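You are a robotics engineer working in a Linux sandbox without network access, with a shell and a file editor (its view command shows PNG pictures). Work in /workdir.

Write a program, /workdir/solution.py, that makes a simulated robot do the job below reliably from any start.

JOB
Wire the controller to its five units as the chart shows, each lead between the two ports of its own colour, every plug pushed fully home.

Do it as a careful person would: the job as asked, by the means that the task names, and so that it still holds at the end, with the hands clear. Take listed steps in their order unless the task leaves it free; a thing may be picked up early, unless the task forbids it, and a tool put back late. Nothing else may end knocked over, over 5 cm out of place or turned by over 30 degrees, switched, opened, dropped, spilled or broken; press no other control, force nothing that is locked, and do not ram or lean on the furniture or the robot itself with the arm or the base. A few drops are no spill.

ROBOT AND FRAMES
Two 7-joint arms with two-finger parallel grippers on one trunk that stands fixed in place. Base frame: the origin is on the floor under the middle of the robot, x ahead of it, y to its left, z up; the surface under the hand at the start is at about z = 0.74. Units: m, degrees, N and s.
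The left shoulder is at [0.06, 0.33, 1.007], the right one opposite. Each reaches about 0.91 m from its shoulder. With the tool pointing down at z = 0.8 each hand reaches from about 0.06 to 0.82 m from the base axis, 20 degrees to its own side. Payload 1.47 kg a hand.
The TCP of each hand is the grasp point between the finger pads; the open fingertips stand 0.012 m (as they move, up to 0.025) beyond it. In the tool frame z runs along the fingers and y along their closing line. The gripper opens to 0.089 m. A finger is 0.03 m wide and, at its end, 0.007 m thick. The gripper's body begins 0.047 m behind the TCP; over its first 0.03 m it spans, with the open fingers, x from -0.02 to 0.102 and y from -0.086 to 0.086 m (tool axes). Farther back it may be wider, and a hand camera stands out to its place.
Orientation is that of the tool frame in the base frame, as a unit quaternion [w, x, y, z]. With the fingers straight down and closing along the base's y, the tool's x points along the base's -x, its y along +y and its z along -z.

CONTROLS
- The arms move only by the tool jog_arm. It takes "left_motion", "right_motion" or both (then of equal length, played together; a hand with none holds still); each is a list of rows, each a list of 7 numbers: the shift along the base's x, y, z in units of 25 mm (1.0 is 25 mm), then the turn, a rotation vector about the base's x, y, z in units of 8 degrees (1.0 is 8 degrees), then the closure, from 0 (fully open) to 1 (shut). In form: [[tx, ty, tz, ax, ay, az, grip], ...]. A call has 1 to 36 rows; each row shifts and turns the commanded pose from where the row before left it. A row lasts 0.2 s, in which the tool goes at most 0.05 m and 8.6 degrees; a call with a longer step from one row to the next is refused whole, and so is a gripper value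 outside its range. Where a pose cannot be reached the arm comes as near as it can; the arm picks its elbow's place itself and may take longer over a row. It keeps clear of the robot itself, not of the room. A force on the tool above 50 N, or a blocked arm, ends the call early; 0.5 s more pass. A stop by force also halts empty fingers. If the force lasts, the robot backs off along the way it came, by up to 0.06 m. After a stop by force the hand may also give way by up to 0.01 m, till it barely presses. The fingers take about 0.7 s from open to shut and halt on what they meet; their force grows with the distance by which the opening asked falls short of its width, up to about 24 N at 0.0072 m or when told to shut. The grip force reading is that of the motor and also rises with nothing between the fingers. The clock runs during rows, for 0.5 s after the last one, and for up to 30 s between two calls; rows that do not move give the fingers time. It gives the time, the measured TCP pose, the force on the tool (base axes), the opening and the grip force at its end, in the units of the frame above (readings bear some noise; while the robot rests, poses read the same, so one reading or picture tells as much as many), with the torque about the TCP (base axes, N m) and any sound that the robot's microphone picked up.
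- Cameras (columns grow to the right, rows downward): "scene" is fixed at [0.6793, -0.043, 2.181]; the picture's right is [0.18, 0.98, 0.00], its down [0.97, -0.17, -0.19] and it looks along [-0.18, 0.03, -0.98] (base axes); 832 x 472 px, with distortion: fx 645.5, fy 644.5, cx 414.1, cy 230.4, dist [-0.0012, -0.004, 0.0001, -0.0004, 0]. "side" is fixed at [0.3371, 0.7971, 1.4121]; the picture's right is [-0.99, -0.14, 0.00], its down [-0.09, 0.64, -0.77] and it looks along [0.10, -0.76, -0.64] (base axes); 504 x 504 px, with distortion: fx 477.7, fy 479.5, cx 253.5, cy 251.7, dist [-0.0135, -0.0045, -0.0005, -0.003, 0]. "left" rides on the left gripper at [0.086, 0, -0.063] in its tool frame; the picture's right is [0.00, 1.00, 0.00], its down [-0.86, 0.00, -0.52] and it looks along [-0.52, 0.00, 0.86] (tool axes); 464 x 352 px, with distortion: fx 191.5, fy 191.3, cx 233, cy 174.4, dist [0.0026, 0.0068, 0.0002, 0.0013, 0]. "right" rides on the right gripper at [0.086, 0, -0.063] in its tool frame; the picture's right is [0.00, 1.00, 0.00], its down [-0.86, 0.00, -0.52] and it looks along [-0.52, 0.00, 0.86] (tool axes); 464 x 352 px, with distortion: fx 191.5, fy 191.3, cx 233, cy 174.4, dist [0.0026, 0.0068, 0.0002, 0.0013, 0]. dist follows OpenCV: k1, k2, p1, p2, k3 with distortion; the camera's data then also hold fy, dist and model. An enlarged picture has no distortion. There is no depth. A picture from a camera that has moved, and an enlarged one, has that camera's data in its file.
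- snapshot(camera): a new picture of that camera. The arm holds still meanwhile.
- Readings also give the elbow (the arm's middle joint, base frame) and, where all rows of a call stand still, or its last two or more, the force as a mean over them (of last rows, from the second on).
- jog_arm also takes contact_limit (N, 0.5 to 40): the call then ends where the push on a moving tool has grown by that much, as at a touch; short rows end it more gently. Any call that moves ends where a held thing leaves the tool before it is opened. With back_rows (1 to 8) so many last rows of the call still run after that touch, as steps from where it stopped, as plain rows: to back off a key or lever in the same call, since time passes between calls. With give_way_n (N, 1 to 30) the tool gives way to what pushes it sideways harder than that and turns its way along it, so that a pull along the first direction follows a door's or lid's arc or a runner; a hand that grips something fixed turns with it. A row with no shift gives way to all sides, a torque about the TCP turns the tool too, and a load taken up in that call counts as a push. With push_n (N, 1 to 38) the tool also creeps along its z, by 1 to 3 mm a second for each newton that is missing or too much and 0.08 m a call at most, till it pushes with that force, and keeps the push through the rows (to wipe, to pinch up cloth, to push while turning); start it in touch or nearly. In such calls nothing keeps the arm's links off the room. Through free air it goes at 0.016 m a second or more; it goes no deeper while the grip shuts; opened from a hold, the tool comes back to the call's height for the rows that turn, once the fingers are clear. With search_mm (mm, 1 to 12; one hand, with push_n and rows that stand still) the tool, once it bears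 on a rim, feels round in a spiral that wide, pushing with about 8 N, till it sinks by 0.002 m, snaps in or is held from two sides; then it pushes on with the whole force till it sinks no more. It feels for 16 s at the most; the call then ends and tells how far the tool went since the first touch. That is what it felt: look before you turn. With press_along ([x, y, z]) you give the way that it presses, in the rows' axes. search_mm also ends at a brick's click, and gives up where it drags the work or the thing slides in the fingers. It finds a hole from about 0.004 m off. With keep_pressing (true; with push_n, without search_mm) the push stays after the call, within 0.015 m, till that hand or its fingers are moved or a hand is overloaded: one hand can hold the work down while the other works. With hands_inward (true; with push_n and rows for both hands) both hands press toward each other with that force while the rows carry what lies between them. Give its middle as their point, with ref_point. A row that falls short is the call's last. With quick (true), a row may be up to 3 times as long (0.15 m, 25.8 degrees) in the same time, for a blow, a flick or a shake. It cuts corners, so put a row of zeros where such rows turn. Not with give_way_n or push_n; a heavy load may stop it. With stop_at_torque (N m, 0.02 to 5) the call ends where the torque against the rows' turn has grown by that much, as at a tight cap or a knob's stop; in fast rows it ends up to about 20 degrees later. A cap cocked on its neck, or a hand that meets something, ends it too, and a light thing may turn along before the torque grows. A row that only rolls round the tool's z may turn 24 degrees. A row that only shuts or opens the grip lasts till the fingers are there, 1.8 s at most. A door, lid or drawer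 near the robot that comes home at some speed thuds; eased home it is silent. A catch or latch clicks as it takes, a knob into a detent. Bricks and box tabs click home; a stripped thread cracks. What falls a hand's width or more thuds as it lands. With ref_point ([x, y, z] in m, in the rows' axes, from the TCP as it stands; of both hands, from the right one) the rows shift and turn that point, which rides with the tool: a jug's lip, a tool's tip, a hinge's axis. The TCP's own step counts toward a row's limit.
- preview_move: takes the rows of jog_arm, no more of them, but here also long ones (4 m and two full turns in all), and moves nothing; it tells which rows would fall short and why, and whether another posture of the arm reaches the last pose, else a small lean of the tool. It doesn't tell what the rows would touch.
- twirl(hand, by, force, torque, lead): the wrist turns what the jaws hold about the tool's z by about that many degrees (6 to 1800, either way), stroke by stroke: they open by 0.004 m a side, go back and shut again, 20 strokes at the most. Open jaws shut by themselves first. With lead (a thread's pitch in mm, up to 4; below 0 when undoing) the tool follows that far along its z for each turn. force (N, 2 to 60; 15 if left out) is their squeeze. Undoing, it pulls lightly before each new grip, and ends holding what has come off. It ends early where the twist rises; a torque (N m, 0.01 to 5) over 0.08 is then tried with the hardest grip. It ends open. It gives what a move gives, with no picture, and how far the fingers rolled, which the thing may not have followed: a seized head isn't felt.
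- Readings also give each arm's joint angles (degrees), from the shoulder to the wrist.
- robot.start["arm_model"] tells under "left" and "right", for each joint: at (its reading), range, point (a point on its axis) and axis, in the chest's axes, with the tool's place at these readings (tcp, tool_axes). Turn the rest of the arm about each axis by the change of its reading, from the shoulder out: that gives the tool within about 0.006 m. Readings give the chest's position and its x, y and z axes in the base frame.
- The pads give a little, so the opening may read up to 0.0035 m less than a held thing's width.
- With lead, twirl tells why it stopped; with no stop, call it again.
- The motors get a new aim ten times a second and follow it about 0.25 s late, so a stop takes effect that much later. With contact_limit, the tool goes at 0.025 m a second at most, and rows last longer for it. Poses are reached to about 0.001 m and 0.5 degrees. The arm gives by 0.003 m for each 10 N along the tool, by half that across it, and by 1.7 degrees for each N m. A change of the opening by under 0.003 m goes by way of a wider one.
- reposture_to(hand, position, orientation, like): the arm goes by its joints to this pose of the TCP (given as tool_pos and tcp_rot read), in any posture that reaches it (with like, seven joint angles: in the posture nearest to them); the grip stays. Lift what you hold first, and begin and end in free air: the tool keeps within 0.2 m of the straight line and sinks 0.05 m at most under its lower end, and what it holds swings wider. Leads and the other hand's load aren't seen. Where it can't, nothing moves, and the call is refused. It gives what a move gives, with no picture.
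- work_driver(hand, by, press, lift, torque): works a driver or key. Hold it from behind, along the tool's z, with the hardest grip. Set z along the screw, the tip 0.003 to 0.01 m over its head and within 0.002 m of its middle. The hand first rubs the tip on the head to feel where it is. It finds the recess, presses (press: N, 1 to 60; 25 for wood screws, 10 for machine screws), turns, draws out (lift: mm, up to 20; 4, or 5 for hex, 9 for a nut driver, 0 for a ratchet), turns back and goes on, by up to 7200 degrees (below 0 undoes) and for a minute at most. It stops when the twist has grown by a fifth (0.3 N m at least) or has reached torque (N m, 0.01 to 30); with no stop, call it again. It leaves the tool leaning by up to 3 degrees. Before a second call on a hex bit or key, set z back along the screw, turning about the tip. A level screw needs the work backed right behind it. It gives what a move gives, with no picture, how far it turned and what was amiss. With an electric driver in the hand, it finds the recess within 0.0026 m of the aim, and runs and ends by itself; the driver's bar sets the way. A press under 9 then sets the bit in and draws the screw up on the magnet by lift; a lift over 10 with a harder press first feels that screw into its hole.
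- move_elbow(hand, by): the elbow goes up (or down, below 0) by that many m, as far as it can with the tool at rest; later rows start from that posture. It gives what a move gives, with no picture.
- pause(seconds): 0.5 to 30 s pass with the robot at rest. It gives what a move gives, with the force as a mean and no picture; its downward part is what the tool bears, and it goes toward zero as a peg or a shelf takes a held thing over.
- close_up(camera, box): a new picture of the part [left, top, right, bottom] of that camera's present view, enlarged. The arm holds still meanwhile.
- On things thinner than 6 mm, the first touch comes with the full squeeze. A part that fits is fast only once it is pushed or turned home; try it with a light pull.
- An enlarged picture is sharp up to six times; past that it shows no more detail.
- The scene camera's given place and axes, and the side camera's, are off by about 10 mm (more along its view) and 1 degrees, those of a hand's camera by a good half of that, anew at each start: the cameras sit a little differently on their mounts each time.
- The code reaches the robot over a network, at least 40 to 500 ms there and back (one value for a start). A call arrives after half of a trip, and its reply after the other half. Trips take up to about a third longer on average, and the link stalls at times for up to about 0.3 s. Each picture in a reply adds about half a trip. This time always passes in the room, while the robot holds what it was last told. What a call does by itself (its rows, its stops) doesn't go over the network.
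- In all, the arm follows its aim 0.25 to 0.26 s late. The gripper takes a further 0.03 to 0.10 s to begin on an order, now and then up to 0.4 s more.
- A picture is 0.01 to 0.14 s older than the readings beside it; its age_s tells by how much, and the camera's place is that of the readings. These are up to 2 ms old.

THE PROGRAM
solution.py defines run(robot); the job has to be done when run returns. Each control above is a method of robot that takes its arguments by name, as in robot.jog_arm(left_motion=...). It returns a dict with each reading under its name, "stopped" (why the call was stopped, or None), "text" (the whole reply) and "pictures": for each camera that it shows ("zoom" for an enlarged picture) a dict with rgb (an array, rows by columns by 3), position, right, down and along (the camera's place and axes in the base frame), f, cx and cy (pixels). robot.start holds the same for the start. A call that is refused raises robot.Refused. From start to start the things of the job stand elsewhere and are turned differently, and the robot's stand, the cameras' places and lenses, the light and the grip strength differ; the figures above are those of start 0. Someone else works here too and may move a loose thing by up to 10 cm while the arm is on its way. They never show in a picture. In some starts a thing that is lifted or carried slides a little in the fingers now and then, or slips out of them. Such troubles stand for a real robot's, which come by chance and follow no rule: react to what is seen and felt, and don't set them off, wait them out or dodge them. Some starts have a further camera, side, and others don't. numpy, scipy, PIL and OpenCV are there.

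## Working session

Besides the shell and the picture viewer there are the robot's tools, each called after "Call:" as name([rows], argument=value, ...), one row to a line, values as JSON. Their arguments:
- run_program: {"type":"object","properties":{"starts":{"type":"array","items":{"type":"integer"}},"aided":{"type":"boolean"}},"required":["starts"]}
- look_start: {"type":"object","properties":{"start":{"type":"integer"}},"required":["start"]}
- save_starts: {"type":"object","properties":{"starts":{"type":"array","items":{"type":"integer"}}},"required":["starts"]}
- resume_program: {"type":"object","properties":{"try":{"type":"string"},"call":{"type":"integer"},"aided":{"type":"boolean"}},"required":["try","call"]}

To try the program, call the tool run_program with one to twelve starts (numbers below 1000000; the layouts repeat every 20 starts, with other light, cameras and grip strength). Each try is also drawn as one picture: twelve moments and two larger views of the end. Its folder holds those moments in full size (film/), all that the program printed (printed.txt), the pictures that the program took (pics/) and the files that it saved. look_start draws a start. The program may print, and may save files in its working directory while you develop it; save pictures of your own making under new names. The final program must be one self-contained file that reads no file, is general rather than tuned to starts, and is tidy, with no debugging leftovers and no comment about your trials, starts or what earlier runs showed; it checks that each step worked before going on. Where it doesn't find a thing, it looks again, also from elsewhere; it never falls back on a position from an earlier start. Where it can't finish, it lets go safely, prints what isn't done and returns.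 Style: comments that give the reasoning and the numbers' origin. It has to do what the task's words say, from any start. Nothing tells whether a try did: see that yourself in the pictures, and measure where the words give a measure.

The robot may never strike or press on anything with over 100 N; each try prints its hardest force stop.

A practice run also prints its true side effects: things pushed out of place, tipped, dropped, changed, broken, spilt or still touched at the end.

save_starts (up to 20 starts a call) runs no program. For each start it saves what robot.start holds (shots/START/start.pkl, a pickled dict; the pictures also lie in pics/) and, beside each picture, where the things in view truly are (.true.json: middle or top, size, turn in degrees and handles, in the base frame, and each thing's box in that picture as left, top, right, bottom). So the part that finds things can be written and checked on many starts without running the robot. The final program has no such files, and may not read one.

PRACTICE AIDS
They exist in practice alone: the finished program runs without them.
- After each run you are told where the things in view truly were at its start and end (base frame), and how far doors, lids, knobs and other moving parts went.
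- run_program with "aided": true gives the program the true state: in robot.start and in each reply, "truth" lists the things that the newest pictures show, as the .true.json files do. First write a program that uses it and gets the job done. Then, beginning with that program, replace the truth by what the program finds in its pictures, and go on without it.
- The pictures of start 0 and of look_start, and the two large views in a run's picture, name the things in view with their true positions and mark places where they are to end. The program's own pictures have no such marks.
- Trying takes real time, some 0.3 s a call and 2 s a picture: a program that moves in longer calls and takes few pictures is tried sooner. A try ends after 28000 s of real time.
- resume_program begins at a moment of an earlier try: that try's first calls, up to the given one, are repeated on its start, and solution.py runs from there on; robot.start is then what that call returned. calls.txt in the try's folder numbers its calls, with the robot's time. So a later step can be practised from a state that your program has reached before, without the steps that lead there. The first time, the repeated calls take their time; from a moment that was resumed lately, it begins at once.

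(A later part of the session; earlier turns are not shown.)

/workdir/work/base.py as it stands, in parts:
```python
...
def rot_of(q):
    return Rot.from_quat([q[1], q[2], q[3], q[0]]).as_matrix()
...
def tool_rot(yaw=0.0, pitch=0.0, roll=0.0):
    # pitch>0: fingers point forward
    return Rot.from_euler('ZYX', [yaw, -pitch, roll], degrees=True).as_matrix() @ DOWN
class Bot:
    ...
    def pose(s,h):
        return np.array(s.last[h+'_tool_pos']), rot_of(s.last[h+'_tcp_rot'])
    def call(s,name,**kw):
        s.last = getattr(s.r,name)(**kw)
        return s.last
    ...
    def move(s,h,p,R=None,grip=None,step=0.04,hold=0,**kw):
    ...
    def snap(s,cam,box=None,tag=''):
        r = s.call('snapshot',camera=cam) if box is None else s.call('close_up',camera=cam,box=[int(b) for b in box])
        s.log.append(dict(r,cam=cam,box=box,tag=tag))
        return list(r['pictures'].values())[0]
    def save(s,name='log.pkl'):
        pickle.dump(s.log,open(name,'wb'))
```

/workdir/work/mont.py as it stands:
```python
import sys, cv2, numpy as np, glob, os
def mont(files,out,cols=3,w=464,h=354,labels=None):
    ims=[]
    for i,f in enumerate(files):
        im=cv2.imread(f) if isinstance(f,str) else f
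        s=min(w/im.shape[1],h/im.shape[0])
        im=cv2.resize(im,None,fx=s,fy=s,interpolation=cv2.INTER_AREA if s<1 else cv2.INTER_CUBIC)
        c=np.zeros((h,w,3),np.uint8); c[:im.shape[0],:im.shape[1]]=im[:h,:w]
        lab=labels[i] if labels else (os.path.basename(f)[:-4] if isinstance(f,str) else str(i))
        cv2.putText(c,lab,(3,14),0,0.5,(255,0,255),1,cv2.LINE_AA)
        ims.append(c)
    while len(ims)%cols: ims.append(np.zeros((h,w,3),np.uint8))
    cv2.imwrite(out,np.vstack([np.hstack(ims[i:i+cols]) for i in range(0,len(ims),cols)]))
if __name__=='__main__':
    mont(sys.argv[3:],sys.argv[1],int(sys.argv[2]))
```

View /workdir/work/m.png

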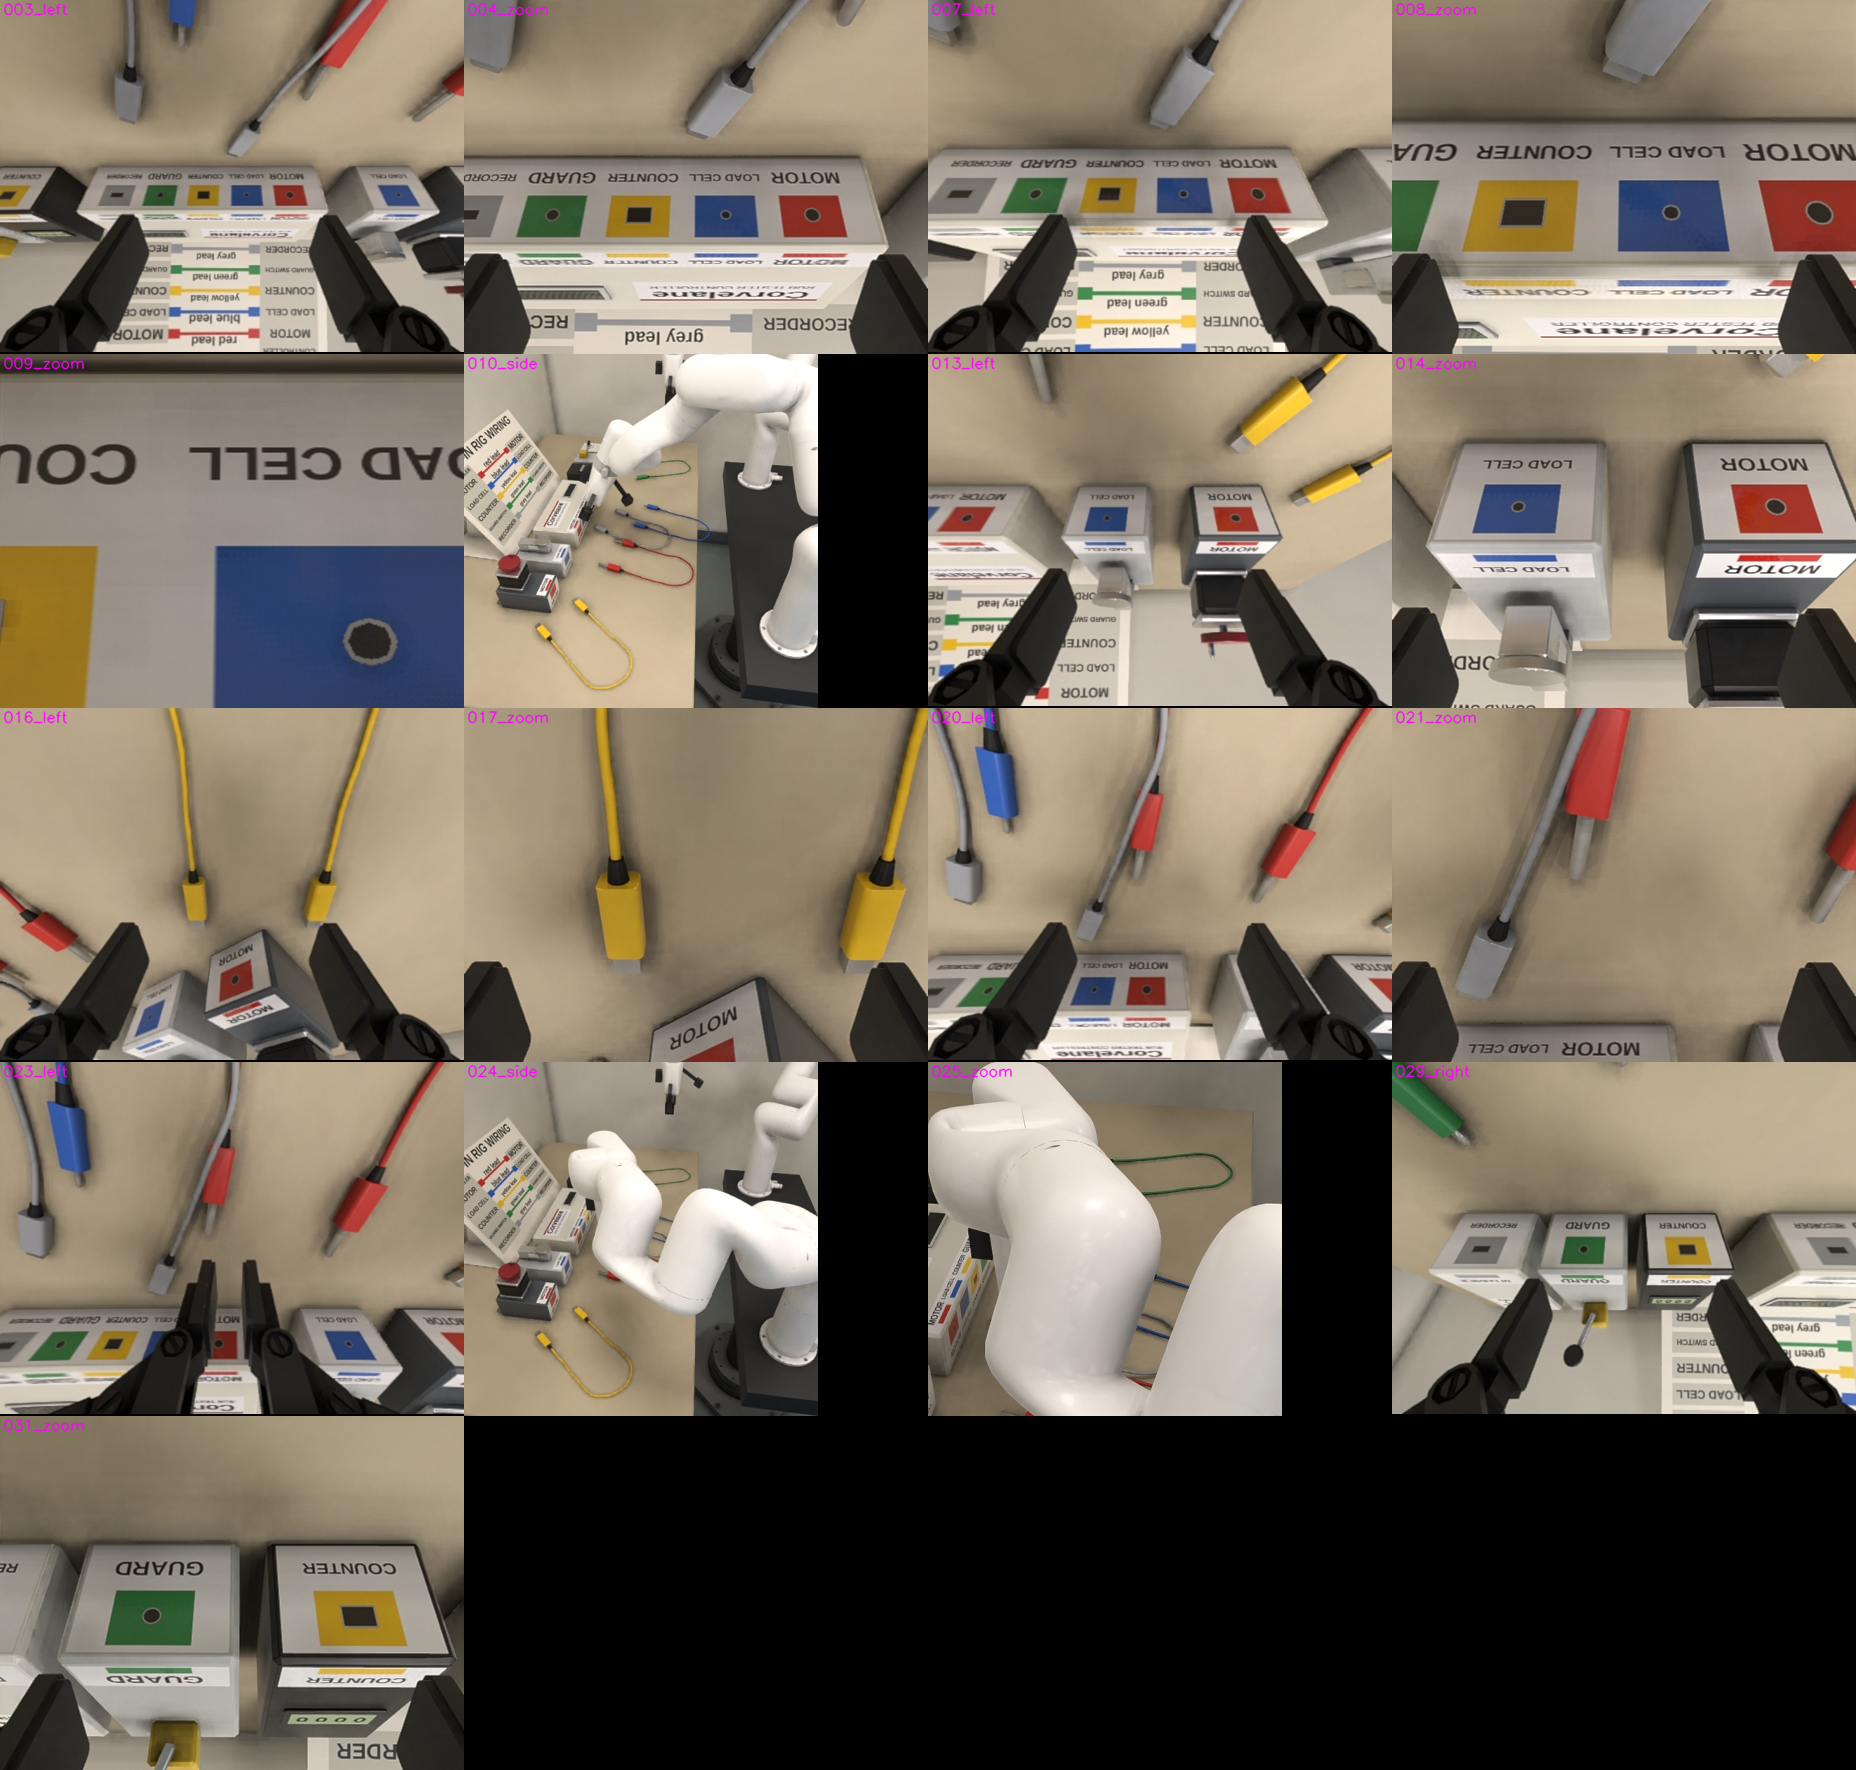

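```bash
cd /workdir; cat > work/e2.py <<'EOF'
def look_pose(target, dist, yaw, pitch, roll=0, up=0.0):
    R=tool_rot(yaw,pitch,roll)
    along=R@np.array([-0.518,0,0.855]); down=R@np.array([-0.855,0,-0.518])
    cam=np.array(target)-dist*along+up*down
    return cam-R@np.array([0.086,0,-0.063]),R
def run(robot):
    b=Bot(robot)
    for h,o,s in (('left','right',1),('right','left',-1)):
        b.move(o,[0.35,-s*0.42,1.0],tool_rot())
        T=[0.66,0.0,0.775]
        for dist,yaw,pitch,roll in [(0.24,0,20,0),(0.2,-25*s,20,0),(0.2,15*s,20,0),(0.2,-10*s,5,0),(0.2,-10*s,35,0),(0.2,-10*s,20,20),(0.2,-10*s,20,-20),(0.3,-40*s,15,0)]:
            p,R=look_pose(T,dist,yaw,pitch,roll)
            b.move(h,p,R,hold=2)
            b.snap(h,[96,72,368,278],'cal')
        # small steps
        p,R=b.cmd[h]
        for d in [(0,0,0),(0.0005,0,0),(0,0.0005,0),(0,0,0.0005),(-0.001,-0.001,-0.001),(0.003,0.003,0.003),(-0.003,-0.003,-0.003)]:
            p=p+d
            b.move(h,p,R,hold=2)
        # fingertips on the table
        b.move(h,[0.45,s*0.2,0.9],tool_rot())
        spot=[0.45,0.28] if s>0 else [0.45,-0.19]
        b.move(h,spot+[0.80],tool_rot(),grip=0.83,hold=3)
        b.snap(h,None,'fing')
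        r=b.move(h,spot+[0.75],contact_limit=4); print(r['text'].split('\n')[0:1],r[h+'_tool_pos'])
        r=b.call('pause',seconds=1); print(r[h+'_tool_pos'],r[h+'_ft_force'])
        b.move(h,spot+[0.80],grip=0.6,hold=3)
        r=b.move(h,spot+[0.75],contact_limit=4); print(r[h+'_tool_pos'])
        r=b.call('pause',seconds=1); print(r[h+'_tool_pos'],r[h+'_ft_force'])
        b.move(h,spot+[0.9],grip=0.0)
    b.save()
EOF
cat work/base.py work/e2.py > solution.py
```

```text
(no output)
```

Call:
run_program(starts=[0])

```text
start 0: the program ran to its end; ended at 114 s after 66 calls; force stops 0; side effects: none; picture: runs/004_start0/film.png
truly, at the start (base frame, m): red lead middle [0.358, 0.167, 0.743]; red plug middle [0.502, 0.189, 0.748], turned -102.0 degrees; red plug middle [0.48, 0.087, 0.748], turned -102.0 degrees; blue lead middle [0.313, -0.017, 0.742]; blue plug middle [0.451, -0.002, 0.746], turned -106.0 degrees; blue plug middle [0.423, -0.102, 0.746], turned -106.0 degrees; yellow lead middle [0.477, 0.443, 0.743]; yellow plug middle [0.611, 0.407, 0.747], turned -127.0 degrees; yellow plug middle [0.548, 0.324, 0.747], turned -127.0 degrees; green lead middle [0.382, -0.38, 0.743]; green plug middle [0.482, -0.286, 0.746], turned -69.0 degrees; green plug middle [0.519, -0.383, 0.746], turned -69.0 degrees; grey lead middle [0.427, 0.038, 0.748]; grey plug middle [0.564, 0.033, 0.746], turned -117.0 degrees; grey plug middle [0.517, -0.059, 0.746], turned -117.0 degrees
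truly, at the end (base frame, m): red lead middle [0.358, 0.167, 0.743]; red plug middle [0.502, 0.189, 0.748], turned -102.0 degrees; red plug middle [0.48, 0.087, 0.748], turned -102.0 degrees; blue lead middle [0.313, -0.017, 0.742]; blue plug middle [0.451, -0.002, 0.746], turned -106.0 degrees; blue plug middle [0.423, -0.102, 0.746], turned -106.0 degrees; yellow lead middle [0.477, 0.443, 0.743]; yellow plug middle [0.611, 0.407, 0.747], turned -127.0 degrees; yellow plug middle [0.548, 0.324, 0.747], turned -127.0 degrees; green lead middle [0.382, -0.38, 0.743]; green plug middle [0.482, -0.286, 0.746], turned -69.0 degrees; green plug middle [0.519, -0.383, 0.746], turned -69.0 degrees; grey lead middle [0.427, 0.038, 0.748]; grey plug middle [0.564, 0.033, 0.746], turned -117.0 degrees; grey plug middle [0.517, -0.059, 0.746], turned -117.0 degrees
.6, 0.1] w 0.0887 None t 71.8
move right [ 0.5848 -0.0133  0.8534] err mm [-1.6 -1.9  1.2] [ 0.04 -0.3  -0.13] F [0.1, 0.3, -0.2] w 0.0887 None t 74.8
move right [ 0.6159 -0.0453  0.8643] err mm [-1.4 -1.   1.9] [-0.01 -0.32  0.11] F [-0.4, 0.0, -0.2] w 0.0887 None t 77.7
move right [0.6031 0.0275 0.8643] err mm [-2.  -1.3 -0.5] [ 0.21 -0.21 -0.1 ] F [0.5, -0.3, -0.3] w 0.0887 None t 80.9
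move right [ 0.5703 -0.0753  0.9439] err mm [-1.8  0.4 -0.4] [-0.19 -0.12  0.2 ] F [0.3, 0.3, -0.4] w 0.0887 None t 84.2
move right [ 0.5703 -0.0753  0.9439] err mm [-1.8  0.2 -0.8] [-0.28 -0.15  0.08] F [-0.5, -0.1, 0.5] w 0.0887 None t 86.4
move right [ 0.5708 -0.0753  0.9439] err mm [-1.3 -0.8 -0.2] [-0.28 -0.15  0.08] F [0.1, 0.2, 0.7] w 0.0887 None t 87.9
move right [ 0.5708 -0.0748  0.9439] err mm [-1.2 -1.2 -0.1] [-0.28 -0.15  0.08] F [0.9, -0.4, -0.1] w 0.0887 None t 89.5
move right [ 0.5708 -0.0748  0.9444] err mm [-1.1 -0.3 -0.9] [-0.28 -0.15  0.08] F [-0.2, -0.9, 0.2] w 0.0887 None t 91.0
move right [ 0.5698 -0.0758  0.9434] err mm [-2.1  0.1 -0.2] [-0.28 -0.15  0.08] F [-0.2, 0.2, 0.4] w 0.0887 None t 92.6
move right [ 0.5728 -0.0728  0.9464] err mm [-1.7 -0.1 -0.6] [-0.22 -0.01  0.21] F [-0.3, -0.2, 0.0] w 0.0887 None t 94.1
move right [ 0.5698 -0.0758  0.9434] err mm [-1.2  0.4 -0.3] [-0.28 -0.15  0.08] F [0.1, 0.2, -0.2] w 0.0887 None t 95.8
move right [ 0.45 -0.2   0.9 ] err mm [-0.7 -2.2  1.2] [ 0.23 -0.34  0.23] F [-0.2, 0.8, 0.1] w 0.0887 None t 98.0
move right [ 0.45 -0.19  0.8 ] err mm [ 0.5 -1.6  0.7] [ 0.   -0.11  0.11] F [-1.0, -0.1, 0.3] w 0.0145 None t 100.1
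move right [ 0.45 -0.19  0.75] err mm [-1.8 -0.9 15.3] [ 0.   -0.11  0.11] F [0.2, 0.2, -0.5] w 0.0145 stopped in row 2 (right hand): the force on the tool changed by as much as was asked; the commanded pose now lies on the row's line, as far along as the tool got t 103.5
['t: 103.5'] [0.4482, -0.1909, 0.7653]
[0.448, -0.191, 0.7653] [-0.1, -0.2, 1.5]
move right [ 0.45 -0.19  0.8 ] err mm [ 0.1  0.  -0.8] [0. 0. 0.] F [0.0, 0.3, -0.7] w 0.0356 None t 107.3
move right [ 0.45 -0.19  0.75] err mm [-0.1  0.8 14.4] [0. 0. 0.] F [-0.3, 0.1, 2.7] w 0.0356 stopped in row 2 (right hand): the force on the tool changed by as much as was asked; the commanded pose now lies on the row's line, as far along as the tool got t 109.9
[0.4499, -0.1892, 0.7644]
[0.4498, -0.1892, 0.7645] [0.1, 0.3, 1.7]
move right [ 0.45 -0.19  0.9 ] err mm [0.8 0.7 2.5] [ 0.   -0.   -0.11] F [0.4, 0.2, 0.6] w 0.0885 None t 113.7
```

```bash
cd /workdir; head -24 runs/004_start0/printed.txt | cut -c1-150; python3 work/mont.py work/m.png 4 $(ls runs/004_start0/pics/*.png | grep -v 000_ | head -9)
```

```text
move right [ 0.35 -0.42  1.  ] err mm [-1.7 -0.5  0.4] [0. 0. 0.] F [0.1, -0.2, 0.5] w 0.0887 None t 3.0
move left [0.5754 0.     0.8955] err mm [ 0.   0.5 -1.4] [0.   0.19 0.  ] F [0.7, -0.4, -0.3] w 0.089 None t 5.9
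move left [0.6115 0.0226 0.8705] err mm [ 0.7 -0.  -1.8] [ 0.05 -0.07  0.02] F [-0.2, -0.7, 0.4] w 0.089 None t 8.7
move left [ 0.6083 -0.0138  0.8705] err mm [-0.   0.3 -0.7] [ 0.04 -0.1   0.06] F [0.4, -0.2, -0.2] w 0.089 None t 12.0
move left [0.6335 0.0047 0.8811] err mm [-0.8 -0.1 -2.1] [-0.26 -0.16 -0.12] F [-0.3, 0.1, 0.2] w 0.089 None t 14.8
move left [0.5848 0.0133 0.8534] err mm [-0.8 -1.1 -2.3] [ 0.09 -0.06  0.16] F [-1.1, -0.3, -1.0] w 0.089 None t 17.8
move left [ 0.6031 -0.0275  0.8643] err mm [-0.2 -0.1 -1.4] [-0.08  0.01  0.16] F [0.6, -0.2, 0.0] w 0.089 None t 20.6
move left [0.6159 0.0453 0.8643] err mm [ 1.6 -0.7  0.3] [ 0.08  0.14 -0.18] F [0.3, -0.4, -0.4] w 0.089 None t 23.8
move left [0.5703 0.0753 0.9439] err mm [-0.7 -0.8 -0.6] [ 0.13 -0.09  0.26] F [0.5, 0.1, -0.7] w 0.089 None t 26.8
move left [0.5703 0.0753 0.9439] err mm [-0.7 -0.8 -0.5] [ 0.13 -0.09  0.26] F [-0.3, -0.3, -0.4] w 0.089 None t 28.9
move left [0.5708 0.0753 0.9439] err mm [-0.2  0.1 -0.5] [ 0.13 -0.09  0.26] F [0.6, -0.3, 0.2] w 0.089 None t 30.4
move left [0.5708 0.0758 0.9439] err mm [-0.3 -0.4 -0.5] [ 0.13 -0.09  0.26] F [0.0, -0.3, -0.1] w 0.089 None t 31.9
move left [0.5708 0.0758 0.9444] err mm [-0.3 -0.9  0.3] [ 0.13 -0.09  0.26] F [0.0, -0.1, 0.2] w 0.089 None t 33.5
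move left [0.5698 0.0748 0.9434] err mm [ 0.3  0.  -0.4] [ 0.13 -0.09  0.26] F [-0.2, -0.7, -0.6] w 0.089 None t 35.1
move left [0.5728 0.0778 0.9464] err mm [ 0.4 -0.5 -1. ] [ 0.13 -0.09  0.26] F [0.7, -0.5, -0.4] w 0.089 None t 36.6
move left [0.5698 0.0748 0.9434] err mm [ 0.  -1.5 -0.9] [ 0.13 -0.09  0.26] F [-0.9, 0.1, 0.9] w 0.089 None t 38.1
move left [0.45 0.2  0.9 ] err mm [ 1.3  0.1 -2.2] [ 0.23 -0.23  0.  ] F [0.4, 0.9, -0.7] w 0.089 None t 40.5
move left [0.45 0.28 0.8 ] err mm [-0.1 -2.2 -1.8] [-0.23  0.11  0.  ] F [-1.0, 0.2, 0.7] w 0.015 None t 42.8
move left [0.45 0.28 0.75] err mm [-1.2 -1.  15.4] [-0.23  0.11  0.11] F [-1.2, 0.4, 2.0] w 0.015 stopped in row 2 (left hand): the force on the tool 
['t: 46.1'] [0.4488, 0.279, 0.7654]
[0.45, 0.2801, 0.7654] [-0.5, -0.2, -0.5]
move left [0.45 0.28 0.8 ] err mm [ 0.9  0.8 -1.5] [-0.   -0.   -0.11] F [0.4, -0.1, -0.1] w 0.0356 None t 49.8
move left [0.45 0.28 0.75] err mm [ 0.2  1.3 14.5] [ 0.11 -0.11 -0.11] F [0.1, -0.1, 1.6] w 0.0356 stopped in row 2 (left hand): the force on the tool
[0.4502, 0.2813, 0.7645]
```

View /workdir/work/m.png

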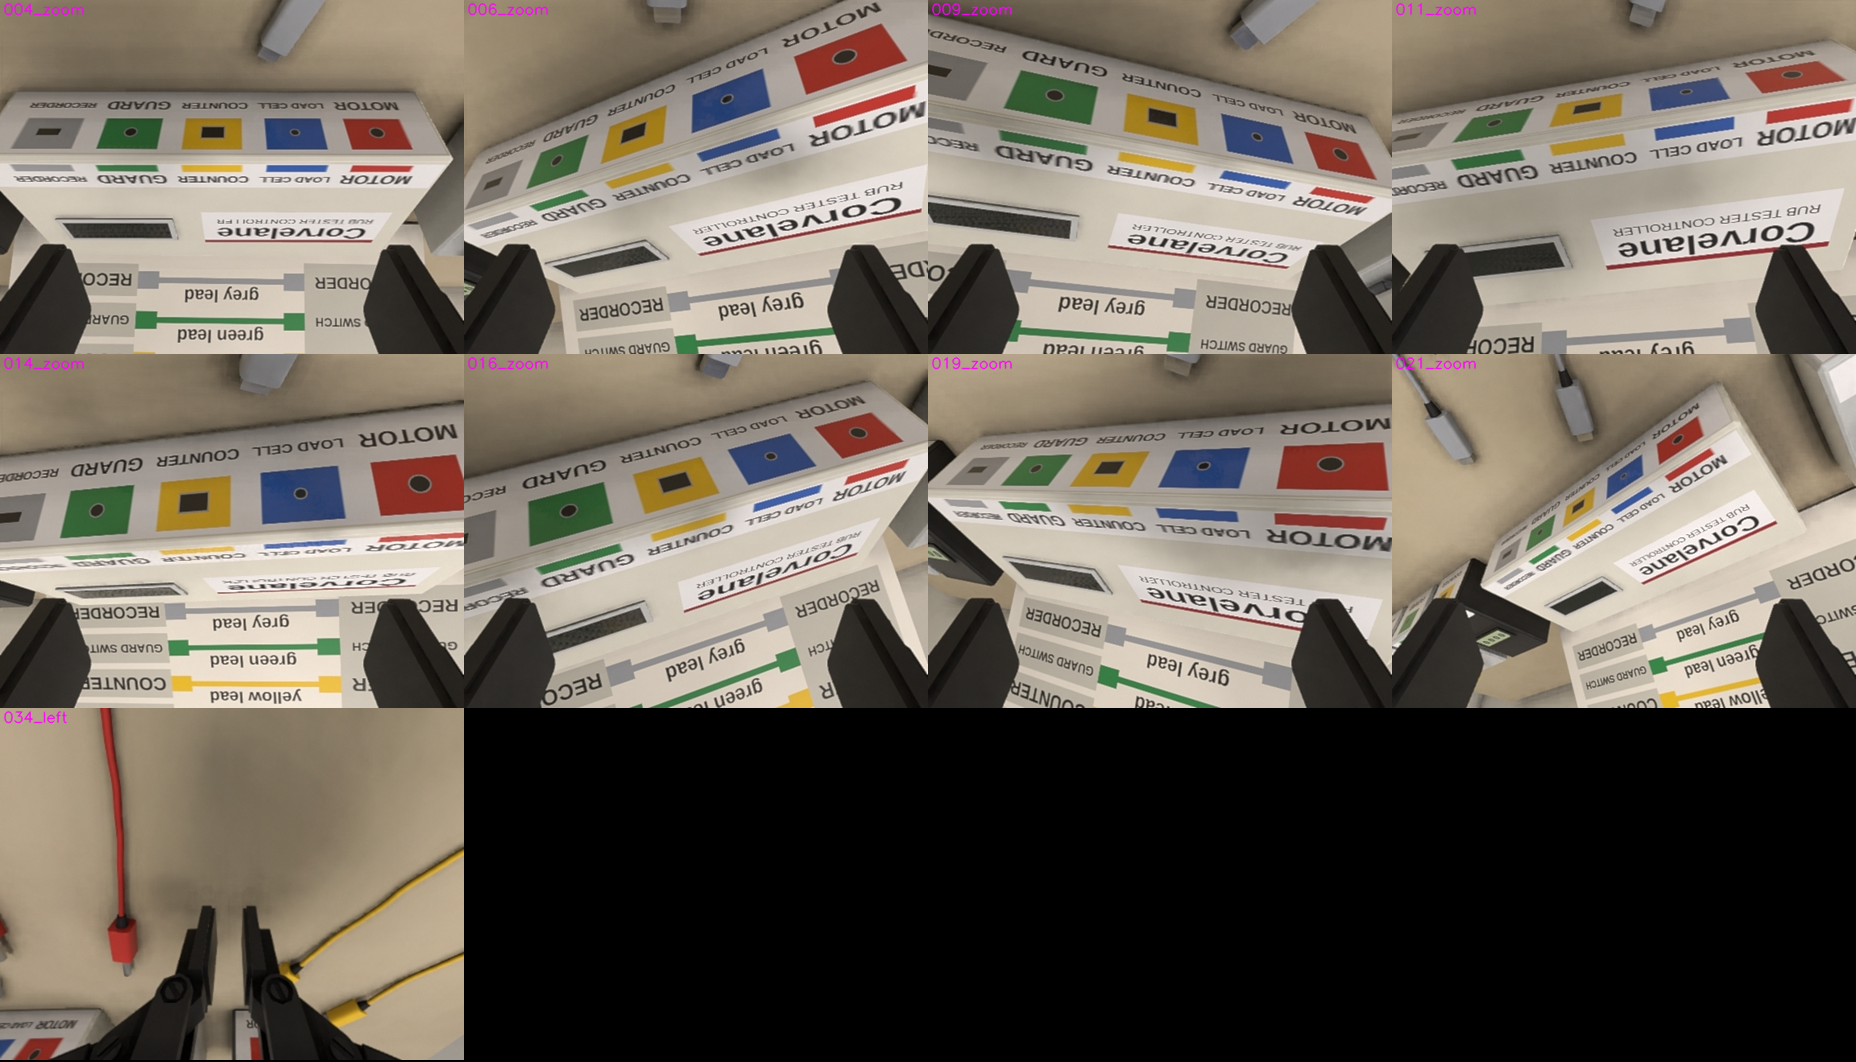

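```bash
cd /workdir; cat > work/ba1.py <<'EOF'
import pickle, numpy as np, cv2, sys
from scipy.spatial.transform import Rotation as Rot
from scipy.optimize import least_squares
from scipy.ndimage import map_coordinates
sys.path.insert(0,'work')
from base import *
log=pickle.load(open('runs/004_start0/log.pkl','rb'))
def masks(rgb):
    hsv=cv2.cvtColor(rgb,cv2.COLOR_RGB2HSV); h,s,v=[hsv[...,i].astype(int) for i in range(3)]
    return {'red':((h<8)|(h>172))&(s>130),'yellow':(h>15)&(h<30)&(s>150),'green':(h>50)&(h<85)&(s>90),'blue':(h>100)&(h<120)&(s>110)}
def refine(rgb,q):
    img=rgb.astype(float); lines=[]
    c=q.mean(0)
    for i in range(4):
        a,b=q[i],q[(i+1)%4]; d=(b-a)/np.linalg.norm(b-a); n=np.array([d[1],-d[0]])
        if n@(a-c)<0:n=-n
        ts=np.linspace(0.15,0.85,15); ss=np.arange(-3,3.01,0.25)
        P=a+(b-a)*ts[:,None,None]+ss[None,:,None]*n
        V=np.stack([map_coordinates(img[...,k],[P[...,1],P[...,0]],order=1) for k in range(3)],-1)
        i0=V[:,:3].mean(1,keepdims=True); o0=V[:,-3:].mean(1,keepdims=True)
        w=((V-o0)*(i0-o0)).sum(-1)/((i0-o0)**2).sum(-1)
        off=np.trapezoid(w,ss,axis=1)+ss[0]
        pts=a+(b-a)*ts[:,None]+off[:,None]*n
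        m=pts.mean(0); u=np.linalg.svd(pts-m)[2][1]
        lines.append([*u,-u@m])
    out=[]
    for i in range(4):
        x=np.cross(lines[i-1],lines[i]); out.append(x[:2]/x[2])
    return np.array(out)
obs=[]
for k,e in enumerate(log):
    if e['tag']!='cal': continue
    p=e['pictures']['zoom']; rgb=p['rgb']
    for name,m in masks(rgb).items():
        cs,hi=cv2.findContours(m.astype(np.uint8),cv2.RETR_CCOMP,cv2.CHAIN_APPROX_NONE)
        for c,hh in zip(cs,hi[0] if hi is not None else []):
            if hh[3]>=0 or hh[2]<0 or cv2.contourArea(c)<300: continue
            x,y,w,h=cv2.boundingRect(c)
            if x<4 or y<4 or x+w>rgb.shape[1]-4: continue
            q=cv2.approxPolyDP(c,0.03*cv2.arcLength(c,True),True)[:,0].astype(float)
            if len(q)!=4 or cv2.contourArea(c)<0.85*cv2.contourArea(q.astype(np.float32)): continue
            q=refine(rgb,refine(rgb,q))
            # order through the plane x=0.68
            R=np.array([p['right'],p['down'],p['along']]).T
            d=(R@np.c_[(q-[p['cx'],p['cy']])/p['f'],np.ones(4)].T).T
            W=p['position']+d*((0.68-p['position'][0])/d[:,0])[:,None]
            if abs(W[:,2].mean()-0.775)>0.03: continue
            cc=W.mean(0); o=np.argsort(np.arctan2(W[:,2]-cc[2],W[:,1]-cc[1]))
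            obs.append((k,e['cam'],name,q[o],p,W[o]))
print(len(obs))
names=['red','blue','yellow','green']
def res(x,hands,free=False):
    out=[]
    for k,h,name,q,p,W in obs:
        if h not in hands: continue
        i=hands.index(h); he=x[i*6:i*6+6]
        R=np.array([p['right'],p['down'],p['along']]).T
        Rc=R@Rot.from_rotvec(he[3:]).as_matrix(); pc=p['position']+R@he[:3]
        P=x[len(hands)*6:].reshape(4,4,3)[names.index(name)]
        c=(P-pc)@Rc
        out.append((c[:,:2]/c[:,2:]*p['f']+[p['cx'],p['cy']]-q).ravel())
    return np.concatenate(out)
P0=np.array([np.mean([o[5] for o in obs if o[2]==n],0) for n in names])
np.set_printoptions(suppress=True,precision=2,linewidth=150)
for hands in (['left'],['right'],['left','right']):
    s=least_squares(res,np.r_[np.zeros(6*len(hands)),P0.ravel()],args=(hands,),x_scale=1e-3)
    print(hands,'rms px',np.sqrt(np.mean(s.fun**2)))
    for i in range(len(hands)): print(' he mm',s.x[i*6:i*6+3]*1e3,'deg',np.degrees(s.x[i*6+3:i*6+6]))
    P=s.x[len(hands)*6:].reshape(4,4,3)*1e3
    for n,Q in zip(names,P): print(' ',n,Q.mean(0),np.linalg.norm(Q-np.roll(Q,1,0),axis=1))
    r=s.fun.reshape(-1,4,2); ks=np.array([o[0] for o in obs if o[1] in hands])
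    if len(hands)==1:
      for k in np.unique(ks): print('   view',k,r[ks==k].reshape(-1,2).mean(0),r[ks==k].reshape(-1,2).std(0))
for e in log[:4]:
    p=e['pictures']['zoom']; h=e['cam']; R=rot_of(e[h+'_tcp_rot'])
    print((p['position']-e[h+'_tool_pos'])@R*1e3, np.array([p['right'],p['down'],p['along']])@R*1e3)
EOF
python3 work/ba1.py
```

```text
0
numpy/_core/fromnumeric.py:3860: RuntimeWarning: Mean of empty slice.
  return _methods._mean(a, axis=axis, dtype=dtype,
numpy/_core/_methods.py:144: RuntimeWarning: invalid value encountered in scalar divide
  ret = ret.dtype.type(ret / rcount)
Traceback (most recent call last):
  File "/workdir/work/ba1.py", line 66, in <module>
    s=least_squares(res,np.r_[np.zeros(6*len(hands)),P0.ravel()],args=(hands,),x_scale=1e-3)
ValueError: Initial guess is outside of provided bounds
```

```bash
cd /workdir; sed -i 's/0\.68-p/0.69-p/; s/if abs(W\[:,2\].mean()-0.775)>0.03: continue/if "-v" in sys.argv: print(k,name,W.mean(0))\n            if abs(W[:,2].mean()-0.79)>0.05: continue/' work/ba1.py; python3 work/ba1.py -v 2>&1 | head -20
```

```text
numpy/_core/fromnumeric.py:3860: RuntimeWarning: Mean of empty slice.
  return _methods._mean(a, axis=axis, dtype=dtype,
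numpy/_core/_methods.py:144: RuntimeWarning: invalid value encountered in scalar divide
  ret = ret.dtype.type(ret / rcount)
0 red [0.69       0.13668074 0.69563945]
0 yellow [ 0.69       -0.01936676  0.69529156]
0 green [ 0.69       -0.09737353  0.69495524]
0 blue [0.69       0.05880547 0.6953143 ]
1 red [0.69       0.10915181 0.67501677]
1 yellow [ 0.69       -0.07872764  0.67342505]
1 green [ 0.69       -0.17289593  0.67259066]
1 blue [0.69       0.01546866 0.67420816]
2 red [0.69       0.18516154 0.68678612]
2 yellow [0.69       0.00845982 0.68681231]
2 green [ 0.69       -0.07983135  0.68674582]
2 blue [0.69       0.09694038 0.6868071 ]
3 red [0.69       0.16964805 0.59564779]
3 yellow [ 0.69       -0.04995303  0.59394826]
3 green [ 0.69       -0.16006783  0.59329253]
4 yellow [ 0.69       -0.03676576  0.73410998]
```

```bash
cd /workdir; sed -i 's/0\.69-p/0.61-p/' work/ba1.py; python3 work/ba1.py 2>&1 | head -70
```

```text
57
['left'] rms px 0.3022553177230948
 he mm [2.19 2.15 7.38] deg [-0.6  -0.06 -0.3 ]
  red [615.08  86.47 781.6 ] [25.73 34.18 25.64 34.17]
  blue [615.18  38.5  781.72] [25.77 34.27 25.77 34.31]
  yellow [615.22  -9.62 781.87] [25.55 34.01 25.78 33.95]
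  green [615.31 -57.64 781.91] [25.83 34.22 25.71 34.19]
   view 0 [0.17 0.15] [0.12 0.19]
   view 1 [-0.   -0.01] [0.09 0.13]
   view 2 [-0.05 -0.11] [0.14 0.09]
   view 3 [-0.22  0.17] [0.15 0.11]
   view 4 [-0.22 -0.14] [0.06 0.14]
   view 5 [ 0.22 -0.04] [0.07 0.13]
   view 6 [0.08 0.07] [0.12 0.14]
   view 7 [-0.1  -0.11] [0.22 1.05]
['right'] rms px 4.033911699601495
 he mm [-0.47  0.79  3.75] deg [-0.22 -0.67 -0.68]
  red [614.83  85.71 781.72] [25.55 33.93 25.63 33.81]
  blue [616.86  39.76 781.23] [24.03 34.69 26.5  31.59]
  yellow [615.59  -9.57 782.35] [25.6  33.87 25.53 33.81]
  green [615.85 -57.43 782.71] [25.67 34.09 25.66 34.1 ]
   view 9 [0.53 0.36] [1.94 0.77]
   view 10 [0.04 0.62] [1.89 1.17]
   view 11 [ 0.5  -0.01] [3.03 0.78]
   view 12 [-1.8  -1.73] [12.51  5.36]
   view 13 [-0.09 -0.28] [2.15 0.84]
   view 14 [-0.09  0.67] [2.02 0.87]
   view 15 [0.93 0.32] [2.55 1.66]
   view 16 [0.71 0.25] [0.16 0.52]
['left', 'right'] rms px 2.951020559839064
 he mm [2.47 2.15 8.66] deg [-0.64 -0.1  -0.38]
 he mm [-1.01  0.03  4.4 ] deg [-0.33 -0.52 -0.52]
  red [615.39  86.   781.41] [25.55 34.   25.57 33.96]
  blue [615.83  38.81 781.79] [23.78 33.66 23.98 33.22]
  yellow [615.62  -9.52 781.89] [25.48 33.82 25.56 33.74]
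  green [615.81 -57.26 782.03] [25.63 34.01 25.57 34.01]
Traceback (most recent call last):
  File "/workdir/work/ba1.py", line 76, in <module>
    p=e['pictures']['zoom']; h=e['cam']; R=rot_of(e[h+'_tcp_rot'])
                                                  ~^^^^^^^^^^^^^^
KeyError: 'left_tcp_rot'
```

```bash
cd /workdir; cat > work/e3.py <<'EOF'
def look_pose(target, dist, yaw, pitch, roll=0, up=0.0):
    R=tool_rot(yaw,pitch,roll)
    along=R@np.array([-0.518,0,0.855]); down=R@np.array([-0.855,0,-0.518])
    cam=np.array(target)-dist*along+up*down
    return cam-R@np.array([0.086,0,-0.063]),R
def run(robot):
    b=Bot(robot)
    print(robot.start['truth'][1])
    b.move('right',[0.35,-0.45,1.0],tool_rot())
    h='left'
    for name,x,y,yaw in [('yellow',0.548,0.324,-37),('red',0.502,0.189,-12),('grey',0.517,-0.059,-27),('blue',0.423,-0.102,-16),('green',0.482,-0.286,21)]:
        if name=='green':
            b.move(h,[0.35,0.42,1.0],tool_rot()); h='right'
        T=[x,y,0.747]
        s=1 if h=='left' else -1
        for dist,yw,pitch in [(0.15,yaw,-25),(0.17,-s*80+yaw*0.3,15),(0.17,yaw,10)]:
            p,R=look_pose(T,dist,yw,pitch)
            b.move(h,b.cmd[h][0]+[0,0,0.03])
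            b.move(h,p+[0,0,0.03],R)
            b.move(h,p,R,hold=2)
            b.snap(h,[165,123,301,226],name)
    b.save()
EOF
cat work/base.py work/e3.py > solution.py
```

```text
(no output)
```

Call:
run_program(starts=[0], aided=true)

```text
start 0: the program ran to its end; ended at 98 s after 62 calls; force stops 1, the hardest at 50 N; side effects: none; picture: runs/005_start0/film.png
truly, at the start (base frame, m): red lead middle [0.358, 0.167, 0.743]; red plug middle [0.502, 0.189, 0.748], turned -102.0 degrees; red plug middle [0.48, 0.087, 0.748], turned -102.0 degrees; blue lead middle [0.313, -0.017, 0.742]; blue plug middle [0.451, -0.002, 0.746], turned -106.0 degrees; blue plug middle [0.423, -0.102, 0.746], turned -106.0 degrees; yellow lead middle [0.477, 0.443, 0.743]; yellow plug middle [0.611, 0.407, 0.747], turned -127.0 degrees; yellow plug middle [0.548, 0.324, 0.747], turned -127.0 degrees; green lead middle [0.382, -0.38, 0.743]; green plug middle [0.482, -0.286, 0.746], turned -69.0 degrees; green plug middle [0.519, -0.383, 0.746], turned -69.0 degrees; grey lead middle [0.427, 0.038, 0.748]; grey plug middle [0.564, 0.033, 0.746], turned -117.0 degrees; grey plug middle [0.517, -0.059, 0.746], turned -117.0 degrees
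truly, at the end (base frame, m): red lead middle [0.358, 0.167, 0.743]; red plug middle [0.502, 0.189, 0.748], turned -102.0 degrees; red plug middle [0.48, 0.087, 0.748], turned -102.0 degrees; blue lead middle [0.313, -0.017, 0.742]; blue plug middle [0.451, -0.002, 0.746], turned -106.0 degrees; blue plug middle [0.423, -0.102, 0.746], turned -106.0 degrees; yellow lead middle [0.477, 0.443, 0.743]; yellow plug middle [0.611, 0.407, 0.747], turned -127.0 degrees; yellow plug middle [0.548, 0.324, 0.747], turned -127.0 degrees; green lead middle [0.382, -0.38, 0.743]; green plug middle [0.482, -0.286, 0.746], turned -69.0 degrees; green plug middle [0.519, -0.383, 0.746], turned -69.0 degrees; grey lead middle [0.427, 0.038, 0.748]; grey plug middle [0.564, 0.033, 0.746], turned -117.0 degrees; grey plug middle [0.517, -0.059, 0.746], turned -117.0 degrees
 21.7] [-10.48   4.64  29.28] F [-1.1, -0.3, 0.1] w 0.0889 None t 55.3
move left [ 0.5025 -0.0516  0.8277] err mm [-8.9 89.  22.1] [-10.46   4.63  29.05] F [-0.3, -0.1, 0.7] w 0.0889 None t 56.8
move left [ 0.5025 -0.0516  0.8577] err mm [-9.  90.6 22.2] [-10.46   4.63  29.05] F [0.7, -0.4, -0.6] w 0.0889 None t 58.5
move left [ 0.4567 -0.1117  0.8326] err mm [-8.5 91.  22.9] [ 6.87 -2.69 30.53] F [0.2, -0.1, 0.6] w 0.0889 None t 60.5
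move left [ 0.4567 -0.1117  0.8026] err mm [-8.9 90.6 24.4] [ 6.83 -2.8  30.42] F [0.1, 0.6, -0.1] w 0.0889 None t 62.1
move left [ 0.4567 -0.1117  0.8326] err mm [-8.2 90.2 23.2] [ 6.83 -2.8  30.42] F [0.8, -0.2, -0.6] w 0.0889 None t 63.8
move left [ 0.4209 -0.0788  0.856 ] err mm [-9.3 91.6 22.1] [-2.05 13.61 27.9 ] F [0.7, -0.1, 0.3] w 0.0889 None t 67.0
move left [ 0.4209 -0.0788  0.826 ] err mm [-8.7 91.5 19.8] [-1.98 13.71 28.05] F [-0.4, -0.2, 0.8] w 0.0889 None t 68.6
move left [ 0.4209 -0.0788  0.856 ] err mm [-7.8 92.9 20.6] [-1.98 13.71 28.05] F [0.4, 0.3, 0.0] w 0.0889 None t 70.3
move left [ 0.4073 -0.0975  0.8577] err mm [-8.9 90.9 22.2] [-11.2    2.29  29.05] F [0.7, 0.8, 0.4] w 0.0889 None t 73.2
move left [ 0.4073 -0.0975  0.8277] err mm [-9.4 92.4 21.2] [-11.02   2.63  28.94] F [0.1, -0.8, -0.5] w 0.0889 None t 74.8
move left [0.35 0.42 1.  ] err mm [-7.8 90.6 22.1] [-6.15 -0.58 30.52] F [0.3, -0.1, -0.5] w 0.0889 None t 79.4
move right [ 0.35 -0.45  1.03] err mm [-1.7  1.1  1.3] [ 0.   -0.11  0.  ] F [-1.3, 0.2, -0.8] w 0.0887 None t 80.6
move right [ 0.5148 -0.2734  0.8326] err mm [ 1.1 -0.3 -1.2] [ 0.23  0.29 -0.06] F [-1.4, 0.8, -0.5] w 0.0887 None t 83.1
move right [ 0.5148 -0.2734  0.8026] err mm [-2.   0.9  0.3] [ 0.31 -0.04  0.06] F [0.2, 0.7, -0.1] w 0.0887 None t 84.6
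move right [ 0.5148 -0.2734  0.8326] err mm [-1.7 -0.5 -1. ] [ 0.18 -0.06 -0.02] F [-0.6, 0.0, 0.5] w 0.0887 None t 86.3
move right [ 0.4805 -0.3093  0.856 ] err mm [ 16.8  18.9 -12.1] [-17.86  12.92 -32.52] F [0.0, 0.0, 0.8] w 0.0887 None t 89.2
move right [ 0.4805 -0.3093  0.826 ] err mm [16.3 18.4  3. ] [-17.67  13.14 -33.  ] F [-0.2, 0.2, 0.7] w 0.0887 None t 91.2
move right [ 0.4805 -0.3093  0.856 ] err mm [16.1 20.4  2.2] [-17.82  13.47 -32.96] F [0.2, 0.3, 0.5] w 0.0887 None t 93.0
move right [ 0.4668 -0.2919  0.8577] err mm [15.7 17.4  1.2] [  2.1   20.7  -33.71] F [-0.1, -1.1, -0.1] w 0.0887 None t 95.7
move right [ 0.4668 -0.2919  0.8277] err mm [15.4 18.1  1.7] [  2.1   20.7  -33.71] F [0.7, 0.0, 1.4] w 0.0887 None t 97.3
```

```bash
cd /workdir; python3 work/mont.py work/m.png 3 $(ls runs/005_start0/pics/*.png | grep -v 000_ )
```

```text
(no output)
```

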